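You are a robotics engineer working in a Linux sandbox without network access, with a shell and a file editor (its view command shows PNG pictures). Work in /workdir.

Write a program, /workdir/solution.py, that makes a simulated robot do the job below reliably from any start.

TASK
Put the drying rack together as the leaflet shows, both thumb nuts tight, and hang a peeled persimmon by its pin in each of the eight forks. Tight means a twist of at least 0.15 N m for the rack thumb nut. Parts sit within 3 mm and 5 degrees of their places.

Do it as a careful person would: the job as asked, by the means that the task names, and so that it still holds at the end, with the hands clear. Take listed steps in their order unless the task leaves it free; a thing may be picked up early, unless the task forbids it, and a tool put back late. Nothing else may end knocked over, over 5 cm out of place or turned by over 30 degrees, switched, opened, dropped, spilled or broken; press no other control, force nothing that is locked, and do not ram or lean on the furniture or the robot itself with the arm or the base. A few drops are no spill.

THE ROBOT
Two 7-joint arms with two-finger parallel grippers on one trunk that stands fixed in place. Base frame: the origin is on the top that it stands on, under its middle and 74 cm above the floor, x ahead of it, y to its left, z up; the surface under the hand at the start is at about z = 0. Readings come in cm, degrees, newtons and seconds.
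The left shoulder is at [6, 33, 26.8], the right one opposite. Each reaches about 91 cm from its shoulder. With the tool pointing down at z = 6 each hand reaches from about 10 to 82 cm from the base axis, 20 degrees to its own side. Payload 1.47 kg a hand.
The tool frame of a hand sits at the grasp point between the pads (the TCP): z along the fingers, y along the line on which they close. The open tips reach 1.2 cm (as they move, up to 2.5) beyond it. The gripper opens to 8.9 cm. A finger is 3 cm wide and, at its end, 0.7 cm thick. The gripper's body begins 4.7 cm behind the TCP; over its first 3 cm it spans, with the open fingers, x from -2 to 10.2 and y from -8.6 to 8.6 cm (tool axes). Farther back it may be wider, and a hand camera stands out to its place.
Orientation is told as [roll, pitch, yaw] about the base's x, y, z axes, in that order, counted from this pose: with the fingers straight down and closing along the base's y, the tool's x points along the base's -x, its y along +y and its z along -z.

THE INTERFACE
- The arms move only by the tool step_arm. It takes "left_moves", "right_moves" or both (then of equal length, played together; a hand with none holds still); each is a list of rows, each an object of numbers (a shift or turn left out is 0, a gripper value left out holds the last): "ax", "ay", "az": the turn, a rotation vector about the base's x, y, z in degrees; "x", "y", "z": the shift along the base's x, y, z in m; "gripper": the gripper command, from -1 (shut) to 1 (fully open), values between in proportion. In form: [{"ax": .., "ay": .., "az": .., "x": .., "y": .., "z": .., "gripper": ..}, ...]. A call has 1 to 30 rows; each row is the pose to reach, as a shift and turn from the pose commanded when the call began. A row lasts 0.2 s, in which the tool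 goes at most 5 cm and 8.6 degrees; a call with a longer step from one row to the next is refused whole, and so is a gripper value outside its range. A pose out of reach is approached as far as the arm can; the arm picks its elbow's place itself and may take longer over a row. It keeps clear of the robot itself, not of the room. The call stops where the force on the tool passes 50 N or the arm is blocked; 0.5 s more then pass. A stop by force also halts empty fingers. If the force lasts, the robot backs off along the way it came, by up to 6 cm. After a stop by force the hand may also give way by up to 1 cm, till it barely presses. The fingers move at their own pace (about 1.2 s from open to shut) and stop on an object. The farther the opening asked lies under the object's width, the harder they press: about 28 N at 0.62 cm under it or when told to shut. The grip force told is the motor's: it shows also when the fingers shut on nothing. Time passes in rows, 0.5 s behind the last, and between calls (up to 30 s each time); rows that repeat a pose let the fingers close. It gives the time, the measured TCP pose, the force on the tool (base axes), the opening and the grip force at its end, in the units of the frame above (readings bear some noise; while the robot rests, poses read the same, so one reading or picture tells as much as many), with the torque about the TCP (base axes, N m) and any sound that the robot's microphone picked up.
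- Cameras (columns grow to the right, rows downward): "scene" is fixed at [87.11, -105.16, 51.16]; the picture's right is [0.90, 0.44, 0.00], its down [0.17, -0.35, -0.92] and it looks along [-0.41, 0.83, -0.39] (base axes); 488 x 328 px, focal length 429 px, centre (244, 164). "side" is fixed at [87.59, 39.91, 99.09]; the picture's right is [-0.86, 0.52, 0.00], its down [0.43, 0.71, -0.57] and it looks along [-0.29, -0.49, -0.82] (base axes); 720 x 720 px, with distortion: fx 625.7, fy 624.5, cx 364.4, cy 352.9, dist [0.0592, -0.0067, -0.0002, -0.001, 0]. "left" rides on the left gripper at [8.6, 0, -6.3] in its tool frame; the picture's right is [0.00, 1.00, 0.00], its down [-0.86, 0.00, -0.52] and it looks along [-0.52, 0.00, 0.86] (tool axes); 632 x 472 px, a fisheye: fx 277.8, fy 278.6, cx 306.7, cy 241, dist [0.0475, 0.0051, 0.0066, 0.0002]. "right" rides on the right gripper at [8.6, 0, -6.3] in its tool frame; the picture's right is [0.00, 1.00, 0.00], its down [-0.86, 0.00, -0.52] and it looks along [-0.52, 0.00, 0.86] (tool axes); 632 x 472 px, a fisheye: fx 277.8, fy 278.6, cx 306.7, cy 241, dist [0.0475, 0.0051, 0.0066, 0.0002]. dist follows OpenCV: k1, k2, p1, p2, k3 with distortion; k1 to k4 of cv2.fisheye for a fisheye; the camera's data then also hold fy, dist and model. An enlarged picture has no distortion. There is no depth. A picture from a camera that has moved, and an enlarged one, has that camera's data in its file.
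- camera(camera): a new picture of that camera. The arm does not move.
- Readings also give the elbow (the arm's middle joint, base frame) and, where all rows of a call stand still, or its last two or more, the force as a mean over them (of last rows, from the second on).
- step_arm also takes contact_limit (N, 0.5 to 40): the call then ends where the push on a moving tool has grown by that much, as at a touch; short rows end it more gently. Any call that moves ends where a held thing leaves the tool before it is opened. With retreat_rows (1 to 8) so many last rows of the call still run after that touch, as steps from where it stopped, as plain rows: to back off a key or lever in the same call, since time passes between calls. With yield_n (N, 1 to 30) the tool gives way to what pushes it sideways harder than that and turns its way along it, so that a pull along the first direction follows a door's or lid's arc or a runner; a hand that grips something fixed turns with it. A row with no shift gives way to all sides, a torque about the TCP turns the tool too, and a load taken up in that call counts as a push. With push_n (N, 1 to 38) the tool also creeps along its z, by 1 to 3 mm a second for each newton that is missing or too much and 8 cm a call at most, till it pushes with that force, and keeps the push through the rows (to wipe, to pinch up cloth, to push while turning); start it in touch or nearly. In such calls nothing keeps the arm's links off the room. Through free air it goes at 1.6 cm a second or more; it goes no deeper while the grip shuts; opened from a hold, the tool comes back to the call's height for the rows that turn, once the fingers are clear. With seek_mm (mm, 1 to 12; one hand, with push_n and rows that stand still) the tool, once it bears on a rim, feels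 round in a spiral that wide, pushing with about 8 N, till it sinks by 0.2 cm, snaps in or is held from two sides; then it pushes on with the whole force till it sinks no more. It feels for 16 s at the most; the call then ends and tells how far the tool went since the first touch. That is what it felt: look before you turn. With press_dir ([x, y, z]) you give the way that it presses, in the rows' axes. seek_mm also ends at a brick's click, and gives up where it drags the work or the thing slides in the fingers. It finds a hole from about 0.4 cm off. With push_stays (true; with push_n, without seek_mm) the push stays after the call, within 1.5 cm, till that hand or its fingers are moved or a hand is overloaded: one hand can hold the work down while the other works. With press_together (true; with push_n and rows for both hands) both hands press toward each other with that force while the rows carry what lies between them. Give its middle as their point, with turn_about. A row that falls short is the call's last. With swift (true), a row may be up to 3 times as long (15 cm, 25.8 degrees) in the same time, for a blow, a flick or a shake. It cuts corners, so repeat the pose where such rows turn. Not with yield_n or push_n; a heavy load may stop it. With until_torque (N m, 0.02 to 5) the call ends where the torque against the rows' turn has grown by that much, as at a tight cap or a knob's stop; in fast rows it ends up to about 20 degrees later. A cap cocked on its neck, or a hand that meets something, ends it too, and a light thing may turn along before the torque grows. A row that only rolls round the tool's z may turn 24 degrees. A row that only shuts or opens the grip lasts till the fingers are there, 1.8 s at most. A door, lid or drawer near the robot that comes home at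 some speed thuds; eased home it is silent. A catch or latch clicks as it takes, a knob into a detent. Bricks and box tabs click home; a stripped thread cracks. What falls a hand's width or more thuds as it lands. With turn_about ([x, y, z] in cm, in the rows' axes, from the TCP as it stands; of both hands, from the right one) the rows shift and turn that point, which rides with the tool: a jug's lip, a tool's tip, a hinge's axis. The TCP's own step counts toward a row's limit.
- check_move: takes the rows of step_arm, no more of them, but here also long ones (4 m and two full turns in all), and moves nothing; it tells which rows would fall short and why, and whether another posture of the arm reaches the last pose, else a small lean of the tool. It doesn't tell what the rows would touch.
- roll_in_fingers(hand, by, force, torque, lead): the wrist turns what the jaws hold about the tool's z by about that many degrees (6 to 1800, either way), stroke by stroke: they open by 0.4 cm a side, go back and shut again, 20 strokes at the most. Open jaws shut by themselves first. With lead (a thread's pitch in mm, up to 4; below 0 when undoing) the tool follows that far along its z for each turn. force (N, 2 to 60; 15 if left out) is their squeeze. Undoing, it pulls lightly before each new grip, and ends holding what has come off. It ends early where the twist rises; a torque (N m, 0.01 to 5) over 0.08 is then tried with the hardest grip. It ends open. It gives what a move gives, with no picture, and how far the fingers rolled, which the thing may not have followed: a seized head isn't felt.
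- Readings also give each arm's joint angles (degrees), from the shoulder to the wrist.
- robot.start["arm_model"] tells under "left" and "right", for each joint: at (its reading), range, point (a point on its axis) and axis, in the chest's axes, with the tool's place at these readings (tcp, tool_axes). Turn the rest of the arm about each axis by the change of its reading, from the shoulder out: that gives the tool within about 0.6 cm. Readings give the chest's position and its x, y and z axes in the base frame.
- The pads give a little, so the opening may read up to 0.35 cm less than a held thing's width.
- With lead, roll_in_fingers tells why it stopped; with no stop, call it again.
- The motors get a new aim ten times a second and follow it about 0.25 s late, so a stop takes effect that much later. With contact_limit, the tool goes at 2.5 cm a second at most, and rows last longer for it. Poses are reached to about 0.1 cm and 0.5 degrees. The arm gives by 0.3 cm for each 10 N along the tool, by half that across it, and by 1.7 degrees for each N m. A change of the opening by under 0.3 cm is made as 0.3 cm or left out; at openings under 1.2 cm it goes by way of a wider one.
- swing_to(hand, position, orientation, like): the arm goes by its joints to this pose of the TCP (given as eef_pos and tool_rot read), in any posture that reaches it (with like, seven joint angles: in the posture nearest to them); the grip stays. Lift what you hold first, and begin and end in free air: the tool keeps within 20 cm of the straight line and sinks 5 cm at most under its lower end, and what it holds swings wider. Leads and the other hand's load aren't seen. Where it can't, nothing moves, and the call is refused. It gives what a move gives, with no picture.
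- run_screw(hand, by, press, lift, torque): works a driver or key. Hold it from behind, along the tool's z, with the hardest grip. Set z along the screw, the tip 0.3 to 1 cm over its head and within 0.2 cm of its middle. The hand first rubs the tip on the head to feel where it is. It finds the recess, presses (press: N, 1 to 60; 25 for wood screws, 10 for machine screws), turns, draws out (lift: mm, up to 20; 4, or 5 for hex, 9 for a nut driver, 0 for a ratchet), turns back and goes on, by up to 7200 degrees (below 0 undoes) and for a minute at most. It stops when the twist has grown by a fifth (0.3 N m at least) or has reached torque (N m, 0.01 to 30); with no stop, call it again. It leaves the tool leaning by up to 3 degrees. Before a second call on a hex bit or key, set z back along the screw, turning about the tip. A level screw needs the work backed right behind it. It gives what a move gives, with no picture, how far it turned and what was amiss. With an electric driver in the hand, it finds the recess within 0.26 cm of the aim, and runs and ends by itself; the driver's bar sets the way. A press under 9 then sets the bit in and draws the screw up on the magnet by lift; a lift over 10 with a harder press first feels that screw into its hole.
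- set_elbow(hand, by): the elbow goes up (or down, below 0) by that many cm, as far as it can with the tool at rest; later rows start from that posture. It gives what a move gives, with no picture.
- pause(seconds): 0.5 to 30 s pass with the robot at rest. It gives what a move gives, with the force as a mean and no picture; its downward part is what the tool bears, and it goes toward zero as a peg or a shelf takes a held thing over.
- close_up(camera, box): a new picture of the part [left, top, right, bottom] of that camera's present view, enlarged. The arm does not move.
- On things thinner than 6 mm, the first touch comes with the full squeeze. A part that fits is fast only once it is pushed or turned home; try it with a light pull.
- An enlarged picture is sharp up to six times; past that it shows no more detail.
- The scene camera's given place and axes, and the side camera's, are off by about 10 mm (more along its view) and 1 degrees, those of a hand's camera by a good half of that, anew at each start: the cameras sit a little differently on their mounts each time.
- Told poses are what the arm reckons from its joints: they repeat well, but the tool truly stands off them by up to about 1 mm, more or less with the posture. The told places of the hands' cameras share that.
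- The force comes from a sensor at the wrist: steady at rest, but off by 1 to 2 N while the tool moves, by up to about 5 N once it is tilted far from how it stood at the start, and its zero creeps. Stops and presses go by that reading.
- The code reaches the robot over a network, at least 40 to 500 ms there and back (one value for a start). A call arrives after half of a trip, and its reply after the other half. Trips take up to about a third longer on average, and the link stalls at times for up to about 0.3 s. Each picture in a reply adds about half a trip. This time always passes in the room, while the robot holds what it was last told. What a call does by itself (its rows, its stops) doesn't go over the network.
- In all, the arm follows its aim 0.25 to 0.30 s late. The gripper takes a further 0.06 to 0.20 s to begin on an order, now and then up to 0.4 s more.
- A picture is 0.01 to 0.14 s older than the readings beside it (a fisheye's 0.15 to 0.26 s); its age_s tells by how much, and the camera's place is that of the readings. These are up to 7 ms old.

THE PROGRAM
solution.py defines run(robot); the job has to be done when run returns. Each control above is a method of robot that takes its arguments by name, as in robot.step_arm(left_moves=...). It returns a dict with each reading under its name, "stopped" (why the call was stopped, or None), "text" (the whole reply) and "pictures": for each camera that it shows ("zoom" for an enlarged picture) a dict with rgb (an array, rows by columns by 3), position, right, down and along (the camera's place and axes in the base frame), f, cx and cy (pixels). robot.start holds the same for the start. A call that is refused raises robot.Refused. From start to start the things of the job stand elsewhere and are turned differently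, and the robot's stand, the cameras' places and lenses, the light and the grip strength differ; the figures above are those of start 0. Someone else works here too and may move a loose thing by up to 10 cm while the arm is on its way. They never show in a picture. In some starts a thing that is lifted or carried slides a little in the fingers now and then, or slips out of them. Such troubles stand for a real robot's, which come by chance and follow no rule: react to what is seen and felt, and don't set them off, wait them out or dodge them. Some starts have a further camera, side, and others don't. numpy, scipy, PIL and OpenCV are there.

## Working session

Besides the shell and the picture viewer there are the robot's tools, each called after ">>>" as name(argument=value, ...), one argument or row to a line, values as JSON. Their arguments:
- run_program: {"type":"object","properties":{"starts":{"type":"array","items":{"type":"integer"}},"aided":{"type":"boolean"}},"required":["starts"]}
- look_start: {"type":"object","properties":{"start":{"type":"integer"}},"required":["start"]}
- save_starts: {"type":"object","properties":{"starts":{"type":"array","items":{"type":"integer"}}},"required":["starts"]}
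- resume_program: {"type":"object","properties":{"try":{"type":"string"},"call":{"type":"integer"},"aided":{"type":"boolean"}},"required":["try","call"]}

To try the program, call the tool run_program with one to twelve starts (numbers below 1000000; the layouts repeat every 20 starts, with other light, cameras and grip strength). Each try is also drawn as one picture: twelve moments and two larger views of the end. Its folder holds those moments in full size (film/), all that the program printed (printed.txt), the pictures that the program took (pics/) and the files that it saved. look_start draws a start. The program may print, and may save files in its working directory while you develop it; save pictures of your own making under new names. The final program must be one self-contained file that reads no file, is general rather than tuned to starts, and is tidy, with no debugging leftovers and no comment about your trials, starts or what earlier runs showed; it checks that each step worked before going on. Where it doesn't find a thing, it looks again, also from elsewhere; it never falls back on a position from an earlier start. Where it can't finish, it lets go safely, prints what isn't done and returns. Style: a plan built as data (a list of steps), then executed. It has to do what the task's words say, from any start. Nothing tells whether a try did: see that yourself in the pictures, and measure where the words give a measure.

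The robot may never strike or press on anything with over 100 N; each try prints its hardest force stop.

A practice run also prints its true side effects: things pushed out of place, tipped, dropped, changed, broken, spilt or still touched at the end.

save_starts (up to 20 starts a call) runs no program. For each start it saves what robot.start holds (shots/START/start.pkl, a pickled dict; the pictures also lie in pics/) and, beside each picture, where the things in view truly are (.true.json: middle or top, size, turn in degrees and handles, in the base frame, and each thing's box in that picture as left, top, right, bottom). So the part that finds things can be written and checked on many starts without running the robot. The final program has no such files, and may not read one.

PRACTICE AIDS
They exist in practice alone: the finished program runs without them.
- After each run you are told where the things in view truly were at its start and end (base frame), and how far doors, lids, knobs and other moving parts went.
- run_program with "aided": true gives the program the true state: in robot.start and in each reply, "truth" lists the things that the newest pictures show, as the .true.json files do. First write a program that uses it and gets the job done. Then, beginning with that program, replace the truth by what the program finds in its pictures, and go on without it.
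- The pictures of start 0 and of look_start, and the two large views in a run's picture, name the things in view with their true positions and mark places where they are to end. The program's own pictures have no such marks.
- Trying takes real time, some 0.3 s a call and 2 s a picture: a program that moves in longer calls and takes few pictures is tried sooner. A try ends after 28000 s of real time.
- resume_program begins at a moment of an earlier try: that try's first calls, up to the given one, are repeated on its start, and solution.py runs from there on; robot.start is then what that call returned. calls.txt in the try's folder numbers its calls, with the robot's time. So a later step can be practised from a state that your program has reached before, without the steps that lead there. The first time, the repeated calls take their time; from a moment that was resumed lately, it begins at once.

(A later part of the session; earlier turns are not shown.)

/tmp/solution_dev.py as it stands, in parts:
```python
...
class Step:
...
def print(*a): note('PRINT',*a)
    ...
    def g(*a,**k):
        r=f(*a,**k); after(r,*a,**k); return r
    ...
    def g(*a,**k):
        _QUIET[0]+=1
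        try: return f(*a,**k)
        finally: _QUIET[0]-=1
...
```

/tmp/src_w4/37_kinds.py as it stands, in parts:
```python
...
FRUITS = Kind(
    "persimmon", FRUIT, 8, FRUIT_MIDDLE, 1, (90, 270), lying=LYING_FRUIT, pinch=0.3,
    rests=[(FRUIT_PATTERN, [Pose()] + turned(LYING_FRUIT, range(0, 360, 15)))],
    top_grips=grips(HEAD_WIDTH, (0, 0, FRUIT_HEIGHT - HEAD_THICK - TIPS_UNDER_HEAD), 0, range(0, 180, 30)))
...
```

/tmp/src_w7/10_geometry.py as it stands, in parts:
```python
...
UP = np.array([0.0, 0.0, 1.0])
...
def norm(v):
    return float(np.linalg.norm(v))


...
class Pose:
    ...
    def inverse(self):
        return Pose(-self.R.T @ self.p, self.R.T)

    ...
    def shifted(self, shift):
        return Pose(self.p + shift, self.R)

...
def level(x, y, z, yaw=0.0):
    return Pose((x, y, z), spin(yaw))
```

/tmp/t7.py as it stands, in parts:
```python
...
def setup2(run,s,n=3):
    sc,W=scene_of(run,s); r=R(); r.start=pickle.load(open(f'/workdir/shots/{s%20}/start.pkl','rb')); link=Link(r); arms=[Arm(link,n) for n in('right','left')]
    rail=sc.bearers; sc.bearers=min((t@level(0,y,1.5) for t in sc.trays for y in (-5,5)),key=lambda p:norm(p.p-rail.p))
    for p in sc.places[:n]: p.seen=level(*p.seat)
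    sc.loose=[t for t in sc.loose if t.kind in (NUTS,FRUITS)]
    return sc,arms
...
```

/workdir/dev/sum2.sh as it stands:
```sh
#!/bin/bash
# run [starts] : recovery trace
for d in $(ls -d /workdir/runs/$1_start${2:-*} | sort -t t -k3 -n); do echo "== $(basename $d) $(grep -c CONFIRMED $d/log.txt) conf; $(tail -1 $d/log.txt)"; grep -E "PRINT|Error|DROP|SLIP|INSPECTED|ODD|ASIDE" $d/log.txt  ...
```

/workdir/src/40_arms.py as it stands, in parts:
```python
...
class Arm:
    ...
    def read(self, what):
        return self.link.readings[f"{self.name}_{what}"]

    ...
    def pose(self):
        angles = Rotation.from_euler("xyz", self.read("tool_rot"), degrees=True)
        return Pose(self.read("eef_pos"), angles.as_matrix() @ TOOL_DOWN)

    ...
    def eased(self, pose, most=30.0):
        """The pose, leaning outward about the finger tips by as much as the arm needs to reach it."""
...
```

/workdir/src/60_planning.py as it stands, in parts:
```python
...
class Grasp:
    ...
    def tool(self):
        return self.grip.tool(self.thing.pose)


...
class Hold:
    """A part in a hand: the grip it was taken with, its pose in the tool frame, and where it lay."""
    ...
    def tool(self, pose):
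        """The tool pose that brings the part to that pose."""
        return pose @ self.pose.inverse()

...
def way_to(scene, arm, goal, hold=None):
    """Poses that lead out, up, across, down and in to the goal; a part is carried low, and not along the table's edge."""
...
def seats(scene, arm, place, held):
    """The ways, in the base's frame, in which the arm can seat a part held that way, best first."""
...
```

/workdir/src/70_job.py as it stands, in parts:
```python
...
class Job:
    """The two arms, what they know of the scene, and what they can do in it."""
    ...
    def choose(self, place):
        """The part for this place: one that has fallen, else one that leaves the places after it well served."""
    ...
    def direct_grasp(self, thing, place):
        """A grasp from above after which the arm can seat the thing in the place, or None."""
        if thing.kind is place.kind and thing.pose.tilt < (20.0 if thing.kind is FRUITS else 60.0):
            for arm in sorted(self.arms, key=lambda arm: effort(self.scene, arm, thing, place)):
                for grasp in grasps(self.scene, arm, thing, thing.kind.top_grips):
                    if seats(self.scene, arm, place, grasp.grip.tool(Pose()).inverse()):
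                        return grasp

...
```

>>> run_program(
  starts=[45,46,47,49,50,51,52,53,88,97],
  aided=true,
)

```text
start 45: the program ran to its end; ended at 1964 s after 940 calls; force stops 0; side effects: gam fruit6 was dropped, not set down; gam rail was dropped, not set down; gam fruit1 was dropped, not set down; picture: runs/032_start45/film.png
truly, at the start (base frame, cm): drying rack base middle [49.1, -7.4, 2.4], turned 87.0 degrees; rack post middle [43.3, -42.8, 7.1], turned 92.0 degrees; rack post middle [42.9, -33.8, 7.1], turned 92.0 degrees; fork rail middle [52.5, 27.0, 2.3], turned -180.0 degrees; peeled persimmon middle [64.4, -45.6, 3.8], turned 92.0 degrees; peeled persimmon middle [64.1, -37.4, 3.8], turned 129.0 degrees; peeled persimmon middle [63.7, -29.2, 3.8], turned 166.0 degrees; peeled persimmon middle [55.4, -46.0, 3.8], turned -157.0 degrees; peeled persimmon middle [55.1, -37.8, 3.8], turned -120.0 degrees; peeled persimmon middle [54.7, -29.6, 3.8], turned -83.0 degrees; peeled persimmon middle [63.0, 15.0, 3.8], turned -48.0 degrees; peeled persimmon middle [54.5, 15.0, 3.8], turned -11.0 degrees; rack thumb nut middle [44.6, 13.9, 1.5], turned 89.0 degrees; rack thumb nut middle [39.8, 12.2, 1.5], turned -149.0 degrees; persimmon tray middle [54.1, -37.8, 1.3], turned 92.0 degrees; drying rack leaflet middle [24.8, -6.8, 13.3], turned 90.0 degrees
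truly, at the end (base frame, cm): drying rack base middle [50.0, -7.2, 2.4], turned 84.0 degrees; rack post middle [49.1, -15.1, 8.6], turned 82.0 degrees; rack post middle [50.8, 0.8, 8.6], turned 81.0 degrees; fork rail middle [50.0, -7.1, 13.3], turned 84.0 degrees; peeled persimmon middle [53.4, -19.5, 10.0], turned 108.0 degrees; peeled persimmon middle [46.6, 5.3, 10.0], turned 44.0 degrees; peeled persimmon middle [55.0, -3.5, 10.0], turned 172.0 degrees; peeled persimmon middle [45.1, -10.7, 10.0], turned -158.0 degrees; peeled persimmon middle [44.3, -18.6, 10.0], turned -116.0 degrees; peeled persimmon middle [54.2, -11.4, 10.0], turned -103.0 degrees; peeled persimmon middle [45.9, -2.7, 10.0], turned -148.0 degrees; peeled persimmon middle [55.7, 4.3, 10.0], turned 16.0 degrees; rack thumb nut middle [50.8, 0.8, 15.0], turned 120.0 degrees; rack thumb nut middle [49.1, -15.1, 15.0], turned -104.0 degrees; patchwork cloth middle [32.0, 48.3, 2.4], its own corners [[31.7, 49.5, 0.6], [35.0, 59.9, 0.6], [29.1, 44.7, 3.1], [35.2, 43.0, 1.4]], 15% lying open; flat bamboo basket middle [34.5, 49.5, 1.8], turned 90.0 degrees

start 46: the program ran to its end; ended at 2266 s after 1060 calls; force stops 0; side effects: none; picture: runs/032_start46/film.png
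truly, at the start (base frame, cm): drying rack base middle [55.7, -8.6, 2.4], turned 89.0 degrees; rack post middle [40.9, -42.6, 7.1], turned 90.0 degrees; rack post middle [40.9, -33.6, 7.1], turned 90.0 degrees; fork rail middle [51.9, 25.7, 2.3], turned 179.0 degrees; peeled persimmon middle [61.9, -46.5, 3.8], turned 90.0 degrees; peeled persimmon middle [61.9, -38.3, 3.8], turned 127.0 degrees; peeled persimmon middle [62.0, -30.1, 3.8], turned 164.0 degrees; peeled persimmon middle [52.9, -46.4, 3.8], turned -159.0 degrees; peeled persimmon middle [52.9, -38.2, 3.8], turned -122.0 degrees; peeled persimmon middle [53.0, -30.0, 3.8], turned -85.0 degrees; peeled persimmon middle [62.2, 13.5, 3.8], turned -49.0 degrees; peeled persimmon middle [53.7, 13.7, 3.8], turned -12.0 degrees; rack thumb nut middle [46.2, 13.8, 1.5], turned 89.0 degrees; rack thumb nut middle [42.7, 10.1, 1.5], turned -153.0 degrees; drying rack leaflet middle [23.8, -13.1, 13.3], turned 90.0 degrees; persimmon tray middle [51.9, -38.2, 1.3], turned 90.0 degrees
truly, at the end (base frame, cm): drying rack base middle [55.6, -8.5, 2.4], turned 89.0 degrees; rack post middle [55.5, -16.5, 8.6], turned 87.0 degrees; rack post middle [55.8, -0.5, 8.6], turned 86.0 degrees; fork rail middle [55.6, -8.5, 13.3], turned 90.0 degrees; peeled persimmon middle [51.1, -4.4, 10.0], turned 3.0 degrees; peeled persimmon middle [60.2, -20.5, 10.0], turned 114.0 degrees; peeled persimmon middle [60.3, -12.5, 10.0], turned 137.0 degrees; peeled persimmon middle [51.1, -20.5, 10.0], turned -180.0 degrees; peeled persimmon middle [60.3, -4.5, 10.0], turned -105.0 degrees; peeled persimmon middle [51.0, -12.4, 10.0], turned -72.0 degrees; peeled persimmon middle [60.4, 3.3, 10.0], turned -16.0 degrees; peeled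 persimmon middle [51.3, 3.5, 10.0], turned 11.0 degrees; rack thumb nut middle [55.5, -16.5, 15.0], turned 36.0 degrees; rack thumb nut middle [55.8, -0.5, 15.0], turned 79.0 degrees; patchwork cloth middle [32.0, 48.3, 2.4], its own corners [[31.7, 49.5, 0.6], [35.0, 59.9, 0.6], [29.1, 44.7, 3.1], [35.2, 43.0, 1.4]], 15% lying open; flat bamboo basket middle [34.5, 49.5, 1.8], turned 90.0 degrees

start 47: the program ran to its end; ended at 2256 s after 1116 calls; force stops 0; side effects: none; picture: runs/032_start47/film.png
truly, at the start (base frame, cm): drying rack base middle [51.0, -5.5, 2.4], turned -174.0 degrees; rack post middle [42.0, -43.2, 7.1], turned 93.0 degrees; rack post middle [41.5, -34.2, 7.1], turned 93.0 degrees; fork rail middle [54.4, 28.2, 2.3], turned 1.0 degrees; peeled persimmon middle [63.2, -45.8, 3.8], turned 93.0 degrees; peeled persimmon middle [62.7, -37.6, 3.8], turned 130.0 degrees; peeled persimmon middle [62.3, -29.4, 3.8], turned 167.0 degrees; peeled persimmon middle [54.2, -46.3, 3.8], turned -156.0 degrees; peeled persimmon middle [53.8, -38.1, 3.8], turned -119.0 degrees; peeled persimmon middle [53.3, -29.9, 3.8], turned -82.0 degrees; peeled persimmon middle [61.2, 15.0, 3.8], turned 85.0 degrees; peeled persimmon middle [52.8, 10.3, 3.8], turned -19.0 degrees; rack thumb nut middle [47.5, 16.7, 1.5], turned 20.0 degrees; rack thumb nut middle [40.1, 9.2, 1.5], turned -154.0 degrees; fork rail tray middle [51.8, 20.5, 0.8], turned 89.0 degrees; drying rack leaflet middle [23.5, -1.6, 13.3], turned 93.0 degrees
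truly, at the end (base frame, cm): drying rack base middle [51.0, -5.6, 2.4], turned -175.0 degrees; rack post middle [58.9, -4.8, 8.6], turned 3.0 degrees; rack post middle [43.0, -6.3, 8.6], turned 94.0 degrees; fork rail middle [51.0, -5.5, 13.3], turned 6.0 degrees; peeled persimmon middle [46.7, -1.4, 10.0], turned -74.0 degrees; peeled persimmon middle [55.4, -9.6, 10.0], turned -118.0 degrees; peeled persimmon middle [63.4, -8.8, 10.0], turned -99.0 degrees; peeled persimmon middle [39.5, -11.1, 10.0], turned -39.0 degrees; peeled persimmon middle [38.7, -2.0, 10.0], turned 171.0 degrees; peeled persimmon middle [47.4, -10.4, 10.0], turned 2.0 degrees; peeled persimmon middle [62.6, 0.2, 10.0], turned 43.0 degrees; peeled persimmon middle [54.6, -0.6, 10.0], turned -158.0 degrees; rack thumb nut middle [43.0, -6.3, 15.0], turned -47.0 degrees; rack thumb nut middle [58.9, -4.8, 15.0], turned -8.0 degrees; patchwork cloth middle [32.0, 48.3, 2.4], its own corners [[31.7, 49.5, 0.6], [35.0, 59.9, 0.6], [29.1, 44.7, 3.1], [35.2, 43.0, 1.4]], 15% lying open; flat bamboo basket middle [34.5, 49.5, 1.8], turned 90.0 degrees

start 49: the program ran to its end; ended at 3704 s after 1508 calls; force stops 0; side effects: gam fruit0 on the floor; gam fruit0 was dropped, not set down; gam fruit2 was dropped, not set down; gam fruit6 was dropped, not set down; picture: runs/032_start49/film.png
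truly, at the start (base frame, cm): drying rack base middle [57.2, -7.6, 2.4], turned -41.0 degrees; rack post middle [42.8, -42.3, 7.1], turned 89.0 degrees; rack post middle [43.0, -33.3, 7.1], turned 89.0 degrees; fork rail middle [52.5, 27.0, 2.3], turned -180.0 degrees; peeled persimmon middle [63.7, -46.5, 3.8], turned 89.0 degrees; peeled persimmon middle [63.9, -38.3, 3.8], turned 126.0 degrees; peeled persimmon middle [64.1, -30.1, 3.8], turned 163.0 degrees; peeled persimmon middle [48.2, -46.2, 3.8], turned 85.0 degrees; peeled persimmon middle [50.4, -38.4, 3.8], turned -10.0 degrees; peeled persimmon middle [55.1, -29.9, 3.8], turned -86.0 degrees; peeled persimmon middle [63.0, 15.0, 3.8], turned -48.0 degrees; peeled persimmon middle [54.5, 15.0, 3.8], turned -11.0 degrees; rack thumb nut middle [46.5, 13.7, 1.5], turned 20.0 degrees; rack thumb nut middle [38.1, 7.0, 1.0], turned -25.0 degrees; fork rail tray middle [52.5, 22.0, 0.8], turned 90.0 degrees; drying rack leaflet middle [23.6, -7.9, 13.3], turned 87.0 degrees
truly, at the end (base frame, cm): drying rack base middle [56.8, -7.6, 2.4], turned -40.0 degrees; rack post middle [62.9, -12.6, 8.6], turned -131.0 degrees; rack post middle [50.6, -2.5, 8.6], turned 138.0 degrees; fork rail middle [56.8, -7.6, 13.3], turned 141.0 degrees; peeled persimmon middle [126.7, -19.2, -71.5], turned 153.0 degrees; peeled persimmon middle [69.0, -11.5, 10.0], turned -174.0 degrees; peeled persimmon middle [50.8, -8.5, 10.1], turned -26.0 degrees; peeled persimmon middle [50.4, 3.6, 10.0], turned 155.0 degrees; peeled persimmon middle [57.0, -13.5, 10.1], turned 52.0 degrees; peeled persimmon middle [63.2, -18.6, 10.1], turned -54.0 degrees; peeled persimmon middle [56.6, -1.5, 10.0], turned 75.0 degrees; peeled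 persimmon middle [62.7, -6.4, 10.0], turned -4.0 degrees; rack thumb nut middle [62.9, -12.6, 15.0], turned -49.0 degrees; rack thumb nut middle [50.7, -2.5, 15.0], turned -93.0 degrees; patchwork cloth middle [32.0, 48.3, 2.4], its own corners [[31.7, 49.5, 0.6], [35.0, 59.9, 0.6], [29.1, 44.7, 3.1], [35.2, 43.0, 1.4]], 15% lying open; flat bamboo basket middle [34.5, 49.5, 1.8], turned 90.0 degrees

start 50: the program ran to its end; ended at 2460 s after 1166 calls; force stops 0; side effects: none; picture: runs/032_start50/film.png
truly, at the start (base frame, cm): drying rack base middle [54.6, -5.1, 2.4], turned 14.0 degrees; rack post middle [41.8, -41.8, 7.1], turned 86.0 degrees; rack post middle [42.4, -32.9, 7.1], turned 86.0 degrees; fork rail middle [52.5, 27.0, 2.3], turned -180.0 degrees; peeled persimmon middle [62.5, -47.0, 3.8], turned 86.0 degrees; peeled persimmon middle [63.0, -38.8, 3.8], turned 123.0 degrees; peeled persimmon middle [66.8, -29.3, 3.8], turned -156.0 degrees; peeled persimmon middle [53.5, -46.3, 3.8], turned -163.0 degrees; peeled persimmon middle [54.0, -38.2, 3.8], turned -126.0 degrees; peeled persimmon middle [54.6, -30.0, 3.8], turned -89.0 degrees; peeled persimmon middle [63.0, 15.0, 3.8], turned -48.0 degrees; peeled persimmon middle [54.5, 15.0, 3.8], turned -11.0 degrees; rack thumb nut middle [42.4, 13.8, 1.5], turned 30.0 degrees; rack thumb nut middle [28.2, 17.9, 1.0], turned -33.0 degrees; drying rack leaflet middle [24.0, -8.0, 13.3], turned 90.0 degrees; fork rail tray middle [52.5, 22.0, 0.8], turned 90.0 degrees
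truly, at the end (base frame, cm): drying rack base middle [54.6, -5.1, 2.4], turned 14.0 degrees; rack post middle [62.3, -3.1, 8.6], turned 101.0 degrees; rack post middle [46.8, -7.0, 8.6], turned 102.0 degrees; fork rail middle [54.6, -5.1, 13.3], turned -165.0 degrees; peeled persimmon middle [49.6, -1.7, 10.0], turned -88.0 degrees; peeled persimmon middle [59.7, -8.4, 10.0], turned -128.0 degrees; peeled persimmon middle [67.4, -6.4, 10.0], turned -91.0 degrees; peeled persimmon middle [44.2, -12.5, 10.0], turned -50.0 degrees; peeled persimmon middle [41.9, -3.8, 10.0], turned 179.0 degrees; peeled persimmon middle [51.9, -10.4, 10.0], turned -1.0 degrees; peeled persimmon middle [65.1, 2.4, 10.0], turned -120.0 degrees; peeled persimmon middle [57.3, 0.3, 10.0], turned -59.0 degrees; rack thumb nut middle [46.8, -7.0, 15.0], turned -128.0 degrees; rack thumb nut middle [62.3, -3.1, 15.0], turned 6.0 degrees; patchwork cloth middle [32.0, 48.3, 2.4], its own corners [[31.7, 49.5, 0.6], [35.0, 59.9, 0.6], [29.1, 44.6, 3.1], [35.2, 42.5, 1.6]], 15% lying open; flat bamboo basket middle [34.5, 49.5, 1.8], turned 90.0 degrees

start 51: the program ran to its end; ended at 2670 s after 1226 calls; force stops 0; side effects: none; picture: runs/032_start51/film.png
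truly, at the start (base frame, cm): drying rack base middle [49.6, -9.2, 2.4], turned 90.0 degrees; rack post middle [43.4, -43.1, 7.1], turned 91.0 degrees; rack post middle [43.3, -34.1, 7.1], turned 91.0 degrees; fork rail middle [52.5, 25.9, 2.3], turned -179.0 degrees; peeled persimmon middle [64.5, -46.4, 3.8], turned 91.0 degrees; peeled persimmon middle [64.3, -38.2, 3.8], turned 128.0 degrees; peeled persimmon middle [64.2, -30.0, 3.8], turned 165.0 degrees; peeled persimmon middle [55.5, -46.6, 3.8], turned -158.0 degrees; peeled persimmon middle [55.3, -38.4, 3.8], turned -121.0 degrees; peeled persimmon middle [55.2, -30.2, 3.8], turned -84.0 degrees; peeled persimmon middle [63.1, 14.1, 3.8], turned -47.0 degrees; peeled persimmon middle [54.6, 13.9, 3.8], turned -10.0 degrees; rack thumb nut middle [46.6, 9.4, 1.5], turned -20.0 degrees; rack thumb nut middle [42.4, 16.9, 1.5], turned 85.0 degrees; drying rack leaflet middle [24.9, 1.7, 13.3], turned 91.0 degrees; fork rail tray middle [52.5, 20.9, 0.8], turned 91.0 degrees
truly, at the end (base frame, cm): drying rack base middle [49.6, -9.2, 2.4], turned 90.0 degrees; rack post middle [49.6, -17.2, 8.6], turned 90.0 degrees; rack post middle [49.7, -1.2, 8.6], turned 90.0 degrees; fork rail middle [60.6, -1.7, 1.7], turned 92.0 degrees; peeled persimmon middle [64.5, -46.4, 3.8], turned 91.0 degrees; peeled persimmon middle [64.3, -38.2, 3.8], turned 128.0 degrees; peeled persimmon middle [64.2, -30.0, 3.8], turned 165.0 degrees; peeled persimmon middle [55.5, -46.6, 3.8], turned -158.0 degrees; peeled persimmon middle [55.3, -38.4, 3.8], turned -121.0 degrees; peeled persimmon middle [55.2, -30.2, 3.8], turned -84.0 degrees; peeled persimmon middle [43.6, 26.0, 4.0], turned -58.0 degrees; peeled persimmon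 middle [55.2, 26.1, 3.8], turned -114.0 degrees; rack thumb nut middle [41.6, 12.4, 1.5], turned -52.0 degrees; rack thumb nut middle [42.4, 16.9, 1.5], turned 85.0 degrees; patchwork cloth middle [32.1, 48.3, 2.4], its own corners [[31.8, 49.5, 0.6], [35.0, 59.9, 0.6], [29.1, 44.6, 3.1], [35.2, 43.0, 1.4]], 15% lying open; flat bamboo basket middle [34.5, 49.5, 1.8], turned 90.0 degrees

start 52: the program ran to its end; ended at 2986 s after 1237 calls; force stops 0; side effects: gam fruit2 on the floor; picture: runs/032_start52/film.png
truly, at the start (base frame, cm): drying rack base middle [52.0, -10.7, 2.4], turned 156.0 degrees; rack post middle [40.7, -42.9, 7.1], turned 91.0 degrees; rack post middle [40.6, -33.9, 7.1], turned 91.0 degrees; fork rail middle [52.5, 27.0, 2.3], turned -180.0 degrees; peeled persimmon middle [61.7, -46.4, 3.8], turned 91.0 degrees; peeled persimmon middle [63.9, -38.8, 3.8], turned 126.0 degrees; peeled persimmon middle [61.6, -30.0, 3.8], turned 165.0 degrees; peeled persimmon middle [46.4, -46.4, 3.8], turned 84.0 degrees; peeled persimmon middle [52.7, -38.3, 3.8], turned -121.0 degrees; peeled persimmon middle [52.6, -30.1, 3.8], turned -84.0 degrees; peeled persimmon middle [63.0, 15.0, 3.8], turned -48.0 degrees; peeled persimmon middle [54.5, 15.0, 3.8], turned -11.0 degrees; rack thumb nut middle [47.0, 12.2, 1.5], turned 159.0 degrees; rack thumb nut middle [36.4, 7.1, 1.0], turned -6.0 degrees; drying rack leaflet middle [24.0, -8.0, 13.3], turned 90.0 degrees; fork rail tray middle [52.5, 22.0, 0.8], turned 90.0 degrees
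truly, at the end (base frame, cm): drying rack base middle [52.1, -10.6, 2.4], turned 156.0 degrees; rack post middle [59.3, -13.9, 8.6], turned 65.0 degrees; rack post middle [44.8, -7.3, 8.6], turned 153.0 degrees; fork rail middle [52.1, -10.6, 13.3], turned 156.0 degrees; peeled persimmon middle [61.3, -19.5, 10.1], turned 168.0 degrees; peeled persimmon middle [65.0, -11.3, 10.0], turned 21.0 degrees; peeled persimmon middle [100.8, 42.9, -71.5], turned 74.0 degrees; peeled persimmon middle [46.6, -13.0, 10.1], turned 156.0 degrees; peeled persimmon middle [42.9, -1.5, 10.0], turned -39.0 degrees; peeled persimmon middle [54.0, -16.3, 10.1], turned -13.0 degrees; peeled persimmon middle [57.6, -8.2, 10.0], turned -150.0 degrees; peeled persimmon middle [50.2, -4.9, 10.0], turned -106.0 degrees; rack thumb nut middle [59.3, -13.8, 15.0], turned 102.0 degrees; rack thumb nut middle [44.8, -7.3, 15.0], turned 15.0 degrees; patchwork cloth middle [32.0, 48.3, 2.4], its own corners [[31.7, 49.5, 0.6], [35.0, 59.9, 0.6], [29.1, 44.7, 3.1], [35.2, 43.0, 1.4]], 15% lying open; flat bamboo basket middle [34.5, 49.5, 1.8], turned 90.0 degrees

start 53: the program ran to its end; ended at 2184 s after 858 calls; force stops 0; side effects: gam knob1 on the floor; picture: runs/032_start53/film.png
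truly, at the start (base frame, cm): drying rack base middle [52.8, -13.3, 2.4], turned 161.0 degrees; rack post middle [42.6, -47.9, 7.1], turned 92.0 degrees; rack post middle [42.2, -38.9, 7.1], turned 92.0 degrees; fork rail middle [52.8, 22.1, 2.3], turned 179.0 degrees; peeled persimmon middle [63.7, -50.9, 3.8], turned 92.0 degrees; peeled persimmon middle [63.4, -42.7, 3.8], turned 129.0 degrees; peeled persimmon middle [63.1, -34.5, 3.8], turned 166.0 degrees; peeled persimmon middle [55.8, -51.9, 3.8], turned -39.0 degrees; peeled persimmon middle [54.4, -43.0, 3.8], turned -120.0 degrees; peeled persimmon middle [54.1, -34.8, 3.8], turned -83.0 degrees; peeled persimmon middle [63.0, 9.9, 3.8], turned -49.0 degrees; peeled persimmon middle [54.5, 10.1, 3.8], turned -12.0 degrees; rack thumb nut middle [48.0, 6.1, 1.5], turned -165.0 degrees; rack thumb nut middle [28.8, 13.6, 1.0], turned -53.0 degrees; fork rail tray middle [52.7, 17.1, 0.8], turned 89.0 degrees; drying rack leaflet middle [23.7, -14.5, 13.3], turned 92.0 degrees
truly, at the end (base frame, cm): drying rack base middle [52.8, -13.3, 2.4], turned 161.0 degrees; rack post middle [60.4, -15.8, 8.6], turned 68.0 degrees; rack post middle [45.2, -10.7, 8.6], turned 161.0 degrees; fork rail middle [52.8, -13.2, 13.3], turned 161.0 degrees; peeled persimmon middle [63.7, -50.9, 3.8], turned 92.0 degrees; peeled persimmon middle [63.4, -42.7, 3.8], turned 129.0 degrees; peeled persimmon middle [63.1, -34.5, 3.8], turned 166.0 degrees; peeled persimmon middle [55.8, -51.9, 3.8], turned -39.0 degrees; peeled persimmon middle [54.4, -43.0, 3.8], turned -120.0 degrees; peeled persimmon middle [54.1, -34.8, 3.8], turned -83.0 degrees; peeled persimmon middle [63.0, 9.9, 3.8], turned -49.0 degrees; peeled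 persimmon middle [54.5, 10.1, 3.8], turned -12.0 degrees; rack thumb nut middle [60.4, -15.8, 15.0], turned -74.0 degrees; rack thumb nut middle [62.4, -1.9, -73.0], turned 134.0 degrees; patchwork cloth middle [32.0, 43.3, 2.4], its own corners [[31.7, 44.5, 0.6], [35.0, 54.9, 0.6], [29.1, 39.7, 3.1], [35.2, 38.0, 1.4]], 15% lying open; flat bamboo basket middle [34.5, 44.5, 1.8], turned 90.0 degrees

start 88: the program ran to its end; ended at 2681 s after 1286 calls; force stops 0; side effects: none; picture: runs/032_start88/film.png
truly, at the start (base frame, cm): drying rack base middle [53.7, -7.8, 2.4], turned -9.0 degrees; rack post middle [41.2, -41.6, 7.1], turned 83.0 degrees; rack post middle [42.3, -32.6, 7.1], turned 83.0 degrees; fork rail middle [55.3, 26.9, 2.3], turned 179.0 degrees; peeled persimmon middle [61.6, -47.8, 3.8], turned 83.0 degrees; peeled persimmon middle [62.6, -39.6, 3.8], turned 120.0 degrees; peeled persimmon middle [63.5, -31.5, 3.8], turned 157.0 degrees; peeled persimmon middle [49.7, -46.8, 3.8], turned -66.0 degrees; peeled persimmon middle [53.6, -38.5, 3.8], turned -129.0 degrees; peeled persimmon middle [54.6, -30.4, 3.8], turned -92.0 degrees; peeled persimmon middle [63.0, 15.0, 3.8], turned -48.0 degrees; peeled persimmon middle [54.5, 15.0, 3.8], turned -11.0 degrees; rack thumb nut middle [40.2, 16.1, 1.5], turned 10.0 degrees; rack thumb nut middle [35.9, 6.0, 1.3], turned -16.0 degrees; fork rail tray middle [52.5, 22.0, 0.8], turned 90.0 degrees; drying rack leaflet middle [24.0, -8.0, 13.3], turned 90.0 degrees
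truly, at the end (base frame, cm): drying rack base middle [53.8, -7.8, 2.4], turned -9.0 degrees; rack post middle [61.6, -9.0, 8.6], turned 79.0 degrees; rack post middle [45.9, -6.6, 8.6], turned 79.0 degrees; fork rail middle [53.8, -7.9, 13.3], turned 171.0 degrees; peeled persimmon middle [58.4, -4.0, 10.0], turned 4.0 degrees; peeled persimmon middle [65.2, -14.1, 10.0], turned 67.0 degrees; peeled persimmon middle [66.3, -5.3, 10.0], turned 45.0 degrees; peeled persimmon middle [49.3, -11.8, 10.0], turned 45.0 degrees; peeled persimmon middle [41.4, -10.5, 10.0], turned 78.0 degrees; peeled persimmon middle [57.2, -13.0, 10.0], turned -1.0 degrees; peeled persimmon middle [42.6, -1.6, 10.0], turned -120.0 degrees; peeled persimmon middle [50.6, -2.8, 10.0], turned -89.0 degrees; rack thumb nut middle [61.6, -9.0, 15.0], turned 28.0 degrees; rack thumb nut middle [45.9, -6.6, 15.0], turned 120.0 degrees; patchwork cloth middle [32.0, 48.4, 2.4], its own corners [[31.7, 49.6, 0.6], [35.0, 60.0, 0.6], [29.1, 44.7, 3.1], [35.2, 43.0, 1.4]], 15% lying open; flat bamboo basket middle [34.5, 49.6, 1.8], turned 90.0 degrees

start 97: the program ran to its end; ended at 1719 s after 825 calls; force stops 0; side effects: none; picture: runs/032_start97/film.png
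truly, at the start (base frame, cm): drying rack base middle [52.6, -19.2, 2.4], turned -4.0 degrees; rack post middle [41.9, -51.8, 7.1], turned 88.0 degrees; rack post middle [42.3, -42.8, 7.1], turned 88.0 degrees; fork rail middle [51.8, 17.8, 2.3], turned -179.0 degrees; peeled persimmon middle [62.7, -56.4, 3.8], turned 88.0 degrees; peeled persimmon middle [63.1, -48.2, 3.8], turned 125.0 degrees; peeled persimmon middle [63.4, -40.0, 3.8], turned 162.0 degrees; peeled persimmon middle [47.5, -56.1, 3.8], turned 83.0 degrees; peeled persimmon middle [54.1, -47.8, 3.8], turned -124.0 degrees; peeled persimmon middle [54.4, -39.6, 3.8], turned -87.0 degrees; peeled persimmon middle [62.4, 5.9, 3.8], turned -47.0 degrees; peeled persimmon middle [53.9, 5.8, 3.8], turned -10.0 degrees; rack thumb nut middle [46.3, 7.9, 1.5], turned 162.0 degrees; rack thumb nut middle [40.8, -3.6, 1.3], turned -177.0 degrees; fork rail tray middle [51.8, 12.8, 0.8], turned 91.0 degrees; drying rack leaflet middle [24.0, -18.0, 13.3], turned 90.0 degrees
truly, at the end (base frame, cm): drying rack base middle [52.6, -19.1, 2.4], turned -4.0 degrees; rack post middle [60.5, -19.7, 8.6], turned 84.0 degrees; rack post middle [44.6, -18.6, 8.6], turned 83.0 degrees; fork rail middle [52.7, -19.2, 13.3], turned 177.0 degrees; peeled persimmon middle [57.1, -14.9, 10.0], turned 15.0 degrees; peeled persimmon middle [65.0, -15.4, 10.0], turned 50.0 degrees; peeled persimmon middle [64.3, -24.3, 10.0], turned -118.0 degrees; peeled persimmon middle [40.5, -23.0, 10.0], turned -29.0 degrees; peeled persimmon middle [48.4, -23.5, 10.0], turned -8.0 degrees; peeled persimmon middle [56.3, -23.9, 10.0], turned -5.0 degrees; peeled persimmon middle [49.0, -14.4, 10.0], turned 43.0 degrees; peeled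 persimmon middle [41.0, -13.9, 10.0], turned -145.0 degrees; rack thumb nut middle [60.5, -19.7, 15.0], turned 30.0 degrees; rack thumb nut middle [44.6, -18.6, 15.0], turned 77.0 degrees; patchwork cloth middle [32.0, 38.3, 2.4], its own corners [[31.7, 39.5, 0.6], [35.0, 49.9, 0.6], [29.1, 34.7, 3.1], [35.2, 33.0, 1.4]], 15% lying open; flat bamboo basket middle [34.5, 39.5, 1.8], turned 90.0 degrees
```

```bash
cd /workdir; for s in 45 46 47 49 50 51 52 53 88 97; do echo "== $s"; grep -E "DROP|SLIP" runs/032_start$s/log.txt | cut -c1-100; done; W=150 dev/sum2.sh 032 51 45
```

```text
== 45
107 DROP rail [51.9 21.3 17.7] base [28.9 -1.3 16.9]
173 DROP thumb nut [39.9 12.  13.2] base [18.9 10.1 12. ]
211 DROP thumb nut [ 48.8 -15.3  18. ] base [-7.9 -0.  16.7]
593 DROP persimmon [ 62.9 -31.2  16.9] base [-22.5 -15.3  14.7]
622 DROP persimmon [ 59.6 -12.2  12.8] base [ -4.  -10.1  10.6]
730 DROP persimmon [61.7  6.5 16.9] base [ 14.8 -10.2  14.6]
== 46
172 DROP thumb nut [ 55.5 -16.6  17.9] base [-8.   0.  16.7]
266 DROP thumb nut [ 55.6 -16.5  17.9] base [-8.  -0.1 16.7]
711 DROP persimmon [ 65.5 -20.6  16.7] base [-12.  -10.   14.5]
866 DROP persimmon [62.1 13.6 16.7] base [22.2 -6.1 14.5]
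919 DROP persimmon [ 46.2 -23.   16.8] base [-14.6   9.2  14.6]
== 47
80 SLIP [[42.97, 46.04, 35.01], [54.01, -15.9, 19.75]]
115 DROP post [58.1 -6.6 14.8] base [ 6.9 -1.9  9.6]
214 SLIP [[54.28, 28.17, 14.48], [42.96, -45.97, 34.95]]
282 DROP thumb nut [41.5  1.6 17.9] base [-8.8  8.  16.7]
523 DROP thumb nut [ 44.5 -20.4   3.8] base [ -6.7 -14.3   3.8]
947 SLIP [[43.0, 45.93, 35.04], [55.71, -23.92, 24.48]]
1051 DROP persimmon [61.4 12.5 16.8] base [12.1 16.9 14.7]
== 49
62 DROP post [ 50.6 -30.9  14.8] base [-10.2  22.1   9.6]
177 DROP thumb nut [ 63.3 -12.7  18. ] base [-8.  -0.  16.7]
268 DROP thumb nut [57.7 -4.  17.6] base [ 1.8 -3.  16.7]
625 DROP persimmon [73.2 -7.4 14.3] base [-12.3 -10.6  12.4]
703 DROP persimmon [ 65.5 -10.8  19.6] base [-8.9 -3.1 17.6]
782 DROP persimmon [59.9  2.9 16.7] base [  4.1 -10.1  14.6]
== 50
108 DROP rail [52.8 20.9 17.6] base [ 4.7 25.6 16.8]
201 DROP thumb nut [45.3 -0.1 17.9] base [-7.7  7.1 16.7]
427 DROP thumb nut [47.2 -3.3 18.7] base [-6.7  3.6 17.5]
837 DROP persimmon [ 59.2 -36.   10.8] base [ -3.  -31.1   8.6]
894 SLIP [[43.06, 46.03, 35.03], [54.54, -29.44, 22.97]]
973 DROP persimmon [ 67.3 -24.1  10.8] base [  7.8 -21.5   8.6]
== 51
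110 DROP rail [49.5 -9.1 17.7] base [ 0.   0.1 16.9]
== 52
64 DROP post [ 41.7 -41.3  14.8] base [-3.  32.2  9.6]
456 DROP persimmon [59.6 -3.3 19.8] base [ -3.9 -10.   17.6]
== 53
62 DROP post [ 50.  -34.4  14.8] base [-4.3 20.9  9.6]
181 DROP thumb nut [ 60.2 -15.7  17.7] base [-7.9  0.1 16.5]
304 DROP thumb nut [47.4 -3.6 17.9] base [ 8.1 -7.4 16.7]
== 88
84 DROP post [45.9 -6.4 13.4] base [ 7.9 -0.1  8.2]
148 DROP rail [54.8 17.  17.7] base [  2.8 -24.7  16.9]
289 DROP thumb nut [50.4 20.   6.4] base [  7.6 -27.1   5.3]
499 DROP thumb nut [42.7 26.3 15.6] base [ 15.8 -32.1  14.5]
690 DROP persimmon [59.6  5.3 10.8] base [ -3.9 -13.8   8.6]
836 DROP persimmon [43.3  3.9 10.8] base [ 12.1 -10.    8.7]
986 DROP persimmon [ 64.  -20.7  16.8] base [-12.   11.4  14.6]
1124 SLIP [[42.95, 46.06, 35.04], [52.52, -33.78, 22.99]]
== 97
111 DROP rail [52.   7.8 17.3] base [  2.4 -26.9  16.5]
543 SLIP [[61.66, 5.02, 22.95], [42.99, -45.98, 34.99]]
574 DROP persimmon [55.9 -1.2 16.8] base [ -2.2 -18.1  14.6]
758 DROP persimmon [ 39.9 -28.5  10.9] base [12.1 10.1  8.6]
== 032_start51 2 conf; 1226 real 3471 cpu 1626
110 DROP rail [49.5 -9.1 17.7] base [ 0. 0.1 16.9]
136 a rail at the posts: the rail doesn't sit in the posts
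161 INSPECTED r rail [59.2 -0. 3.4] t171 sup [0.65, 0.65, 0.67] true [59.2, 0.0, 3.4] t171
201 ODD none 0.55
218 ODD l w1.6 lean 30 pitch 30 cost 1.4
233 ASIDE [52. 20. 3.] t19
244 INSPECTED r rail [60.6 -1.7 1.8] t170 sup [0.59, 0.64, 0.61] true [60.6, -1.7, 1.7] t170
279 ODD none 0.55
283 ODD l w1.6 lean 0 pitch 0 cost 0.0
297 ASIDE [44.5 26. 2.7] t0
312 INSPECTED r rail [60.6 -1.7 1.8] t170 sup [0.55, 0.62, 0.65] true [60.6, -1.7, 1.7] t170
347 ODD none 0.55
351 ODD l w1.6 lean 0 pitch 0 cost 0.0
365 ASIDE [47.6 15.5 3. ] t18
376 INSPECTED r rail [60.6 -1.7 1.8] t170 sup [0.54, 0.64, 0.65] true [60.6, -1.7, 1.7] t170
411 ODD none 0.55
415 ODD l w1.6 lean 0 pitch 0 cost 0.0
429 ASIDE [59.5 20. 2.7] t0
440 INSPECTED r rail [60.6 -1.7 1.8] t170 sup [0.64, 0.67, 0.67] true [60.6, -1.7, 1.7] t170
474 ODD none 0.55
478 ODD l w1.6 lean 0 pitch 0 cost 0.0
492 ASIDE [55. 26. 2.7] t0
492 a rail at the posts: the rail doesn't come to lie well
518 INSPECTED r rail [60.6 -1.7 1.8] t170 sup [0.66, 0.66, 0.67] true [60.6, -1.7, 1.7] t170
553 ODD none 0.55
562 INSPECTED l nut [46.5 9.5 1.8] t6 sup [0.63, 0.7, 0.66] true [46.6, 9.4, 1.5] t6
566 ODD r w2.6 lean 15 pitch 9 cost 1.0
581 ASIDE [53.5 14. 1.9] t15
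591 INSPECTED r rail [60.6 -1.7 1.8] t170 sup [0.64, 0.66, 0.66] true [60.6, -1.7, 1.7] t170
628 ODD none 0.55
636 ODD l w2.6 lean 0 pitch 0 cost 0.0
654 ASIDE [41.5 12.5 1.7] t0
666 INSPECTED r rail [60.6 -1.7 1.8] t170 sup [0.65, 0.66, 0.67] true [60.6, -1.7, 1.7] t170
700 ODD none 0.55
710 INSPECTED r rail [60.6 -1.8 1.8] t170 sup [0.64, 0.64, 0.66] true [60.6, -1.7, 1.7] t170
745 ODD none -0.45
745 a rail at the posts: there is no way to take the rail as it lies
767 INSPECTED r rail [60.6 -1.7 1.8] t170 sup [0.65, 0.66, 0.65] true [60.6, -1.7, 1.7] t170
803 ODD none 0.55
813 INSPECTED r rail [60.6 -1.7 1.8] t170 sup [0.64, 0.67, 0.67] true [60.6, -1.7, 1.7] t170
847 ODD none -0.45
847 a rail at the posts: there is no way to take the rail as it lies
870 a rail at the posts: the rail isn't where it was seen
895 a rail at the posts: the rail isn't where it was seen
922 INSPECTED r rail [60.6 -1.7 1.8] t170 sup [0.64, 0.67, 0.65] true [60.6, -1.7, 1.7] t170
```

```bash
cd /workdir; cat > /tmp/t10.py <<'E'
__name__='x'; exec(open('/tmp/t7.py').read())
import sys
for s in map(int,sys.argv[1:]):
    sc,arms=setup2(29,s,5); sc.loose=[t for t in sc.loose if t.kind is FRUITS]; out=[]; t0=time.time()
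    job=Job.__new__(Job); job.scene=sc; job.arms=arms
    for place in sc.places[5:]:
        th=job.choose(place); th.pose=level(*th.pose.p[:2],th.pose.p[2],np.random.uniform(0,90)); g=job.direct_grasp(th,place); arm=g.arm
        sc.loose.remove(th); hold=Hold(arm,FRUITS,g.grip,g.tool.inverse()@th.pose,th.pose); arm.aim=g.tool.shifted(2*UP); arm.link.readings=dict(arm.link.readings); arm.link.readings[arm.name+'_opening']=1.5
        arm.could_go=lambda *a:True
        seat=seats(sc,arm,place,hold.pose)[0]; goal=arm.eased(hold.tool(sc.base@seat.shifted(place.approach)),2*place.lean)
        W=way_to(sc,arm,goal,hold); Q=np.array([(w@hold.pose).p for w in W])
        out.append(f"{arm.name[0]} z{Q[:,2].max():.1f} L{np.linalg.norm(np.diff(Q[:,:2],axis=0),axis=1).sum():.0f} x{Q[:,0].max():.0f}"); place.seen=seat
    print(s,' | '.join(out),f'{time.time()-t0:.0f}s')
E
timeout 550 python3 /tmp/t10.py 26 27 29 32 37 40
```

```text
26 r z8.6 L27 x68 | r z14.6 L26 x66 | r z14.6 L26 x66 | l z14.6 L11 x66 | r z14.6 L27 x53 | r z14.6 L27 x53 | r z14.6 L35 x53 | l z14.6 L13 x54 1s
27 r z14.6 L33 x54 | r z8.6 L15 x53 | r z14.6 L23 x63 | r z8.6 L15 x64 | r z16.1 L53 x54 | r z16.1 L53 x63 | r z8.6 L5 x54 | l z8.6 L9 x62 1s
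29 r z16.1 L33 x74 | r z17.6 L28 x67 | l z14.6 L13 x63 | l z8.6 L7 x55 | r z8.6 L24 x64 | r z14.6 L12 x55 | r z8.6 L26 x50 | r z8.6 L39 x48 1s
32 r z16.1 L32 x67 | r z17.6 L27 x62 | l z14.6 L18 x63 | l z14.6 L15 x55 | r z14.6 L22 x62 | r z14.6 L9 x53 | r z14.6 L22 x53 | r z8.6 L33 x46 1s
37 r z17.6 L38 x65 | r z17.6 L47 x63 | l z8.6 L20 x63 | r z14.6 L19 x54 | r z8.6 L10 x64 | r z8.6 L10 x56 | r z14.6 L20 x54 | r z14.6 L29 x48 2s
40 r z14.6 L26 x63 | r z8.6 L25 x63 | r z14.6 L25 x63 | l z14.6 L14 x64 | r z14.6 L32 x54 | r z14.6 L40 x54 | r z14.6 L44 x54 | l z8.6 L24 x55 1s
```

```bash
cd /workdir && ls src dev && wc -l src/*.py && cat /tmp/t10.py
```

```text
dev:
base.py
col.py
det.py
devtools.py
drops.py
ds.py
e1.py
e10.py
e11.py
e12.py
e13.py
e14.py
e15.py
e2.py
e3.py
e4.py
e5.py
e6.py
e7.py
e8.py
e9.py
ed.py
lib.py
mk.sh
mont.py
off.py
sum.sh
sum2.sh
trace.py
unused.py

src:
00_head.py
10_geometry.py
20_shapes.py
25_parts.py
30_views.py
35_overhead.py
37_kinds.py
38_recognise.py
40_arms.py
50_scene.py
60_planning.py
70_job.py
80_plan.py
    19 src/00_head.py
    95 src/10_geometry.py
   126 src/20_shapes.py
   103 src/25_parts.py
   254 src/30_views.py
   129 src/35_overhead.py
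   146 src/37_kinds.py
    85 src/38_recognise.py
   260 src/40_arms.py
   196 src/50_scene.py
   284 src/60_planning.py
   525 src/70_job.py
    65 src/80_plan.py
  2287 total
__name__='x'; exec(open('/tmp/t7.py').read())
import sys
for s in map(int,sys.argv[1:]):
    sc,arms=setup2(29,s,5); sc.loose=[t for t in sc.loose if t.kind is FRUITS]; out=[]; t0=time.time()
    job=Job.__new__(Job); job.scene=sc; job.arms=arms
    for place in sc.places[5:]:
        th=job.choose(place); th.pose=level(*th.pose.p[:2],th.pose.p[2],np.random.uniform(0,90)); g=job.direct_grasp(th,place); arm=g.arm
        sc.loose.remove(th); hold=Hold(arm,FRUITS,g.grip,g.tool.inverse()@th.pose,th.pose); arm.aim=g.tool.shifted(2*UP); arm.link.readings=dict(arm.link.readings); arm.link.readings[arm.name+'_opening']=1.5
        arm.could_go=lambda *a:True
        seat=seats(sc,arm,place,hold.pose)[0]; goal=arm.eased(hold.tool(sc.base@seat.shifted(place.approach)),2*place.lean)
        W=way_to(sc,arm,goal,hold); Q=np.array([(w@hold.pose).p for w in W])
        out.append(f"{arm.name[0]} z{Q[:,2].max():.1f} L{np.linalg.norm(np.diff(Q[:,:2],axis=0),axis=1).sum():.0f} x{Q[:,0].max():.0f}"); place.seen=seat
    print(s,' | '.join(out),f'{time.time()-t0:.0f}s')
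```

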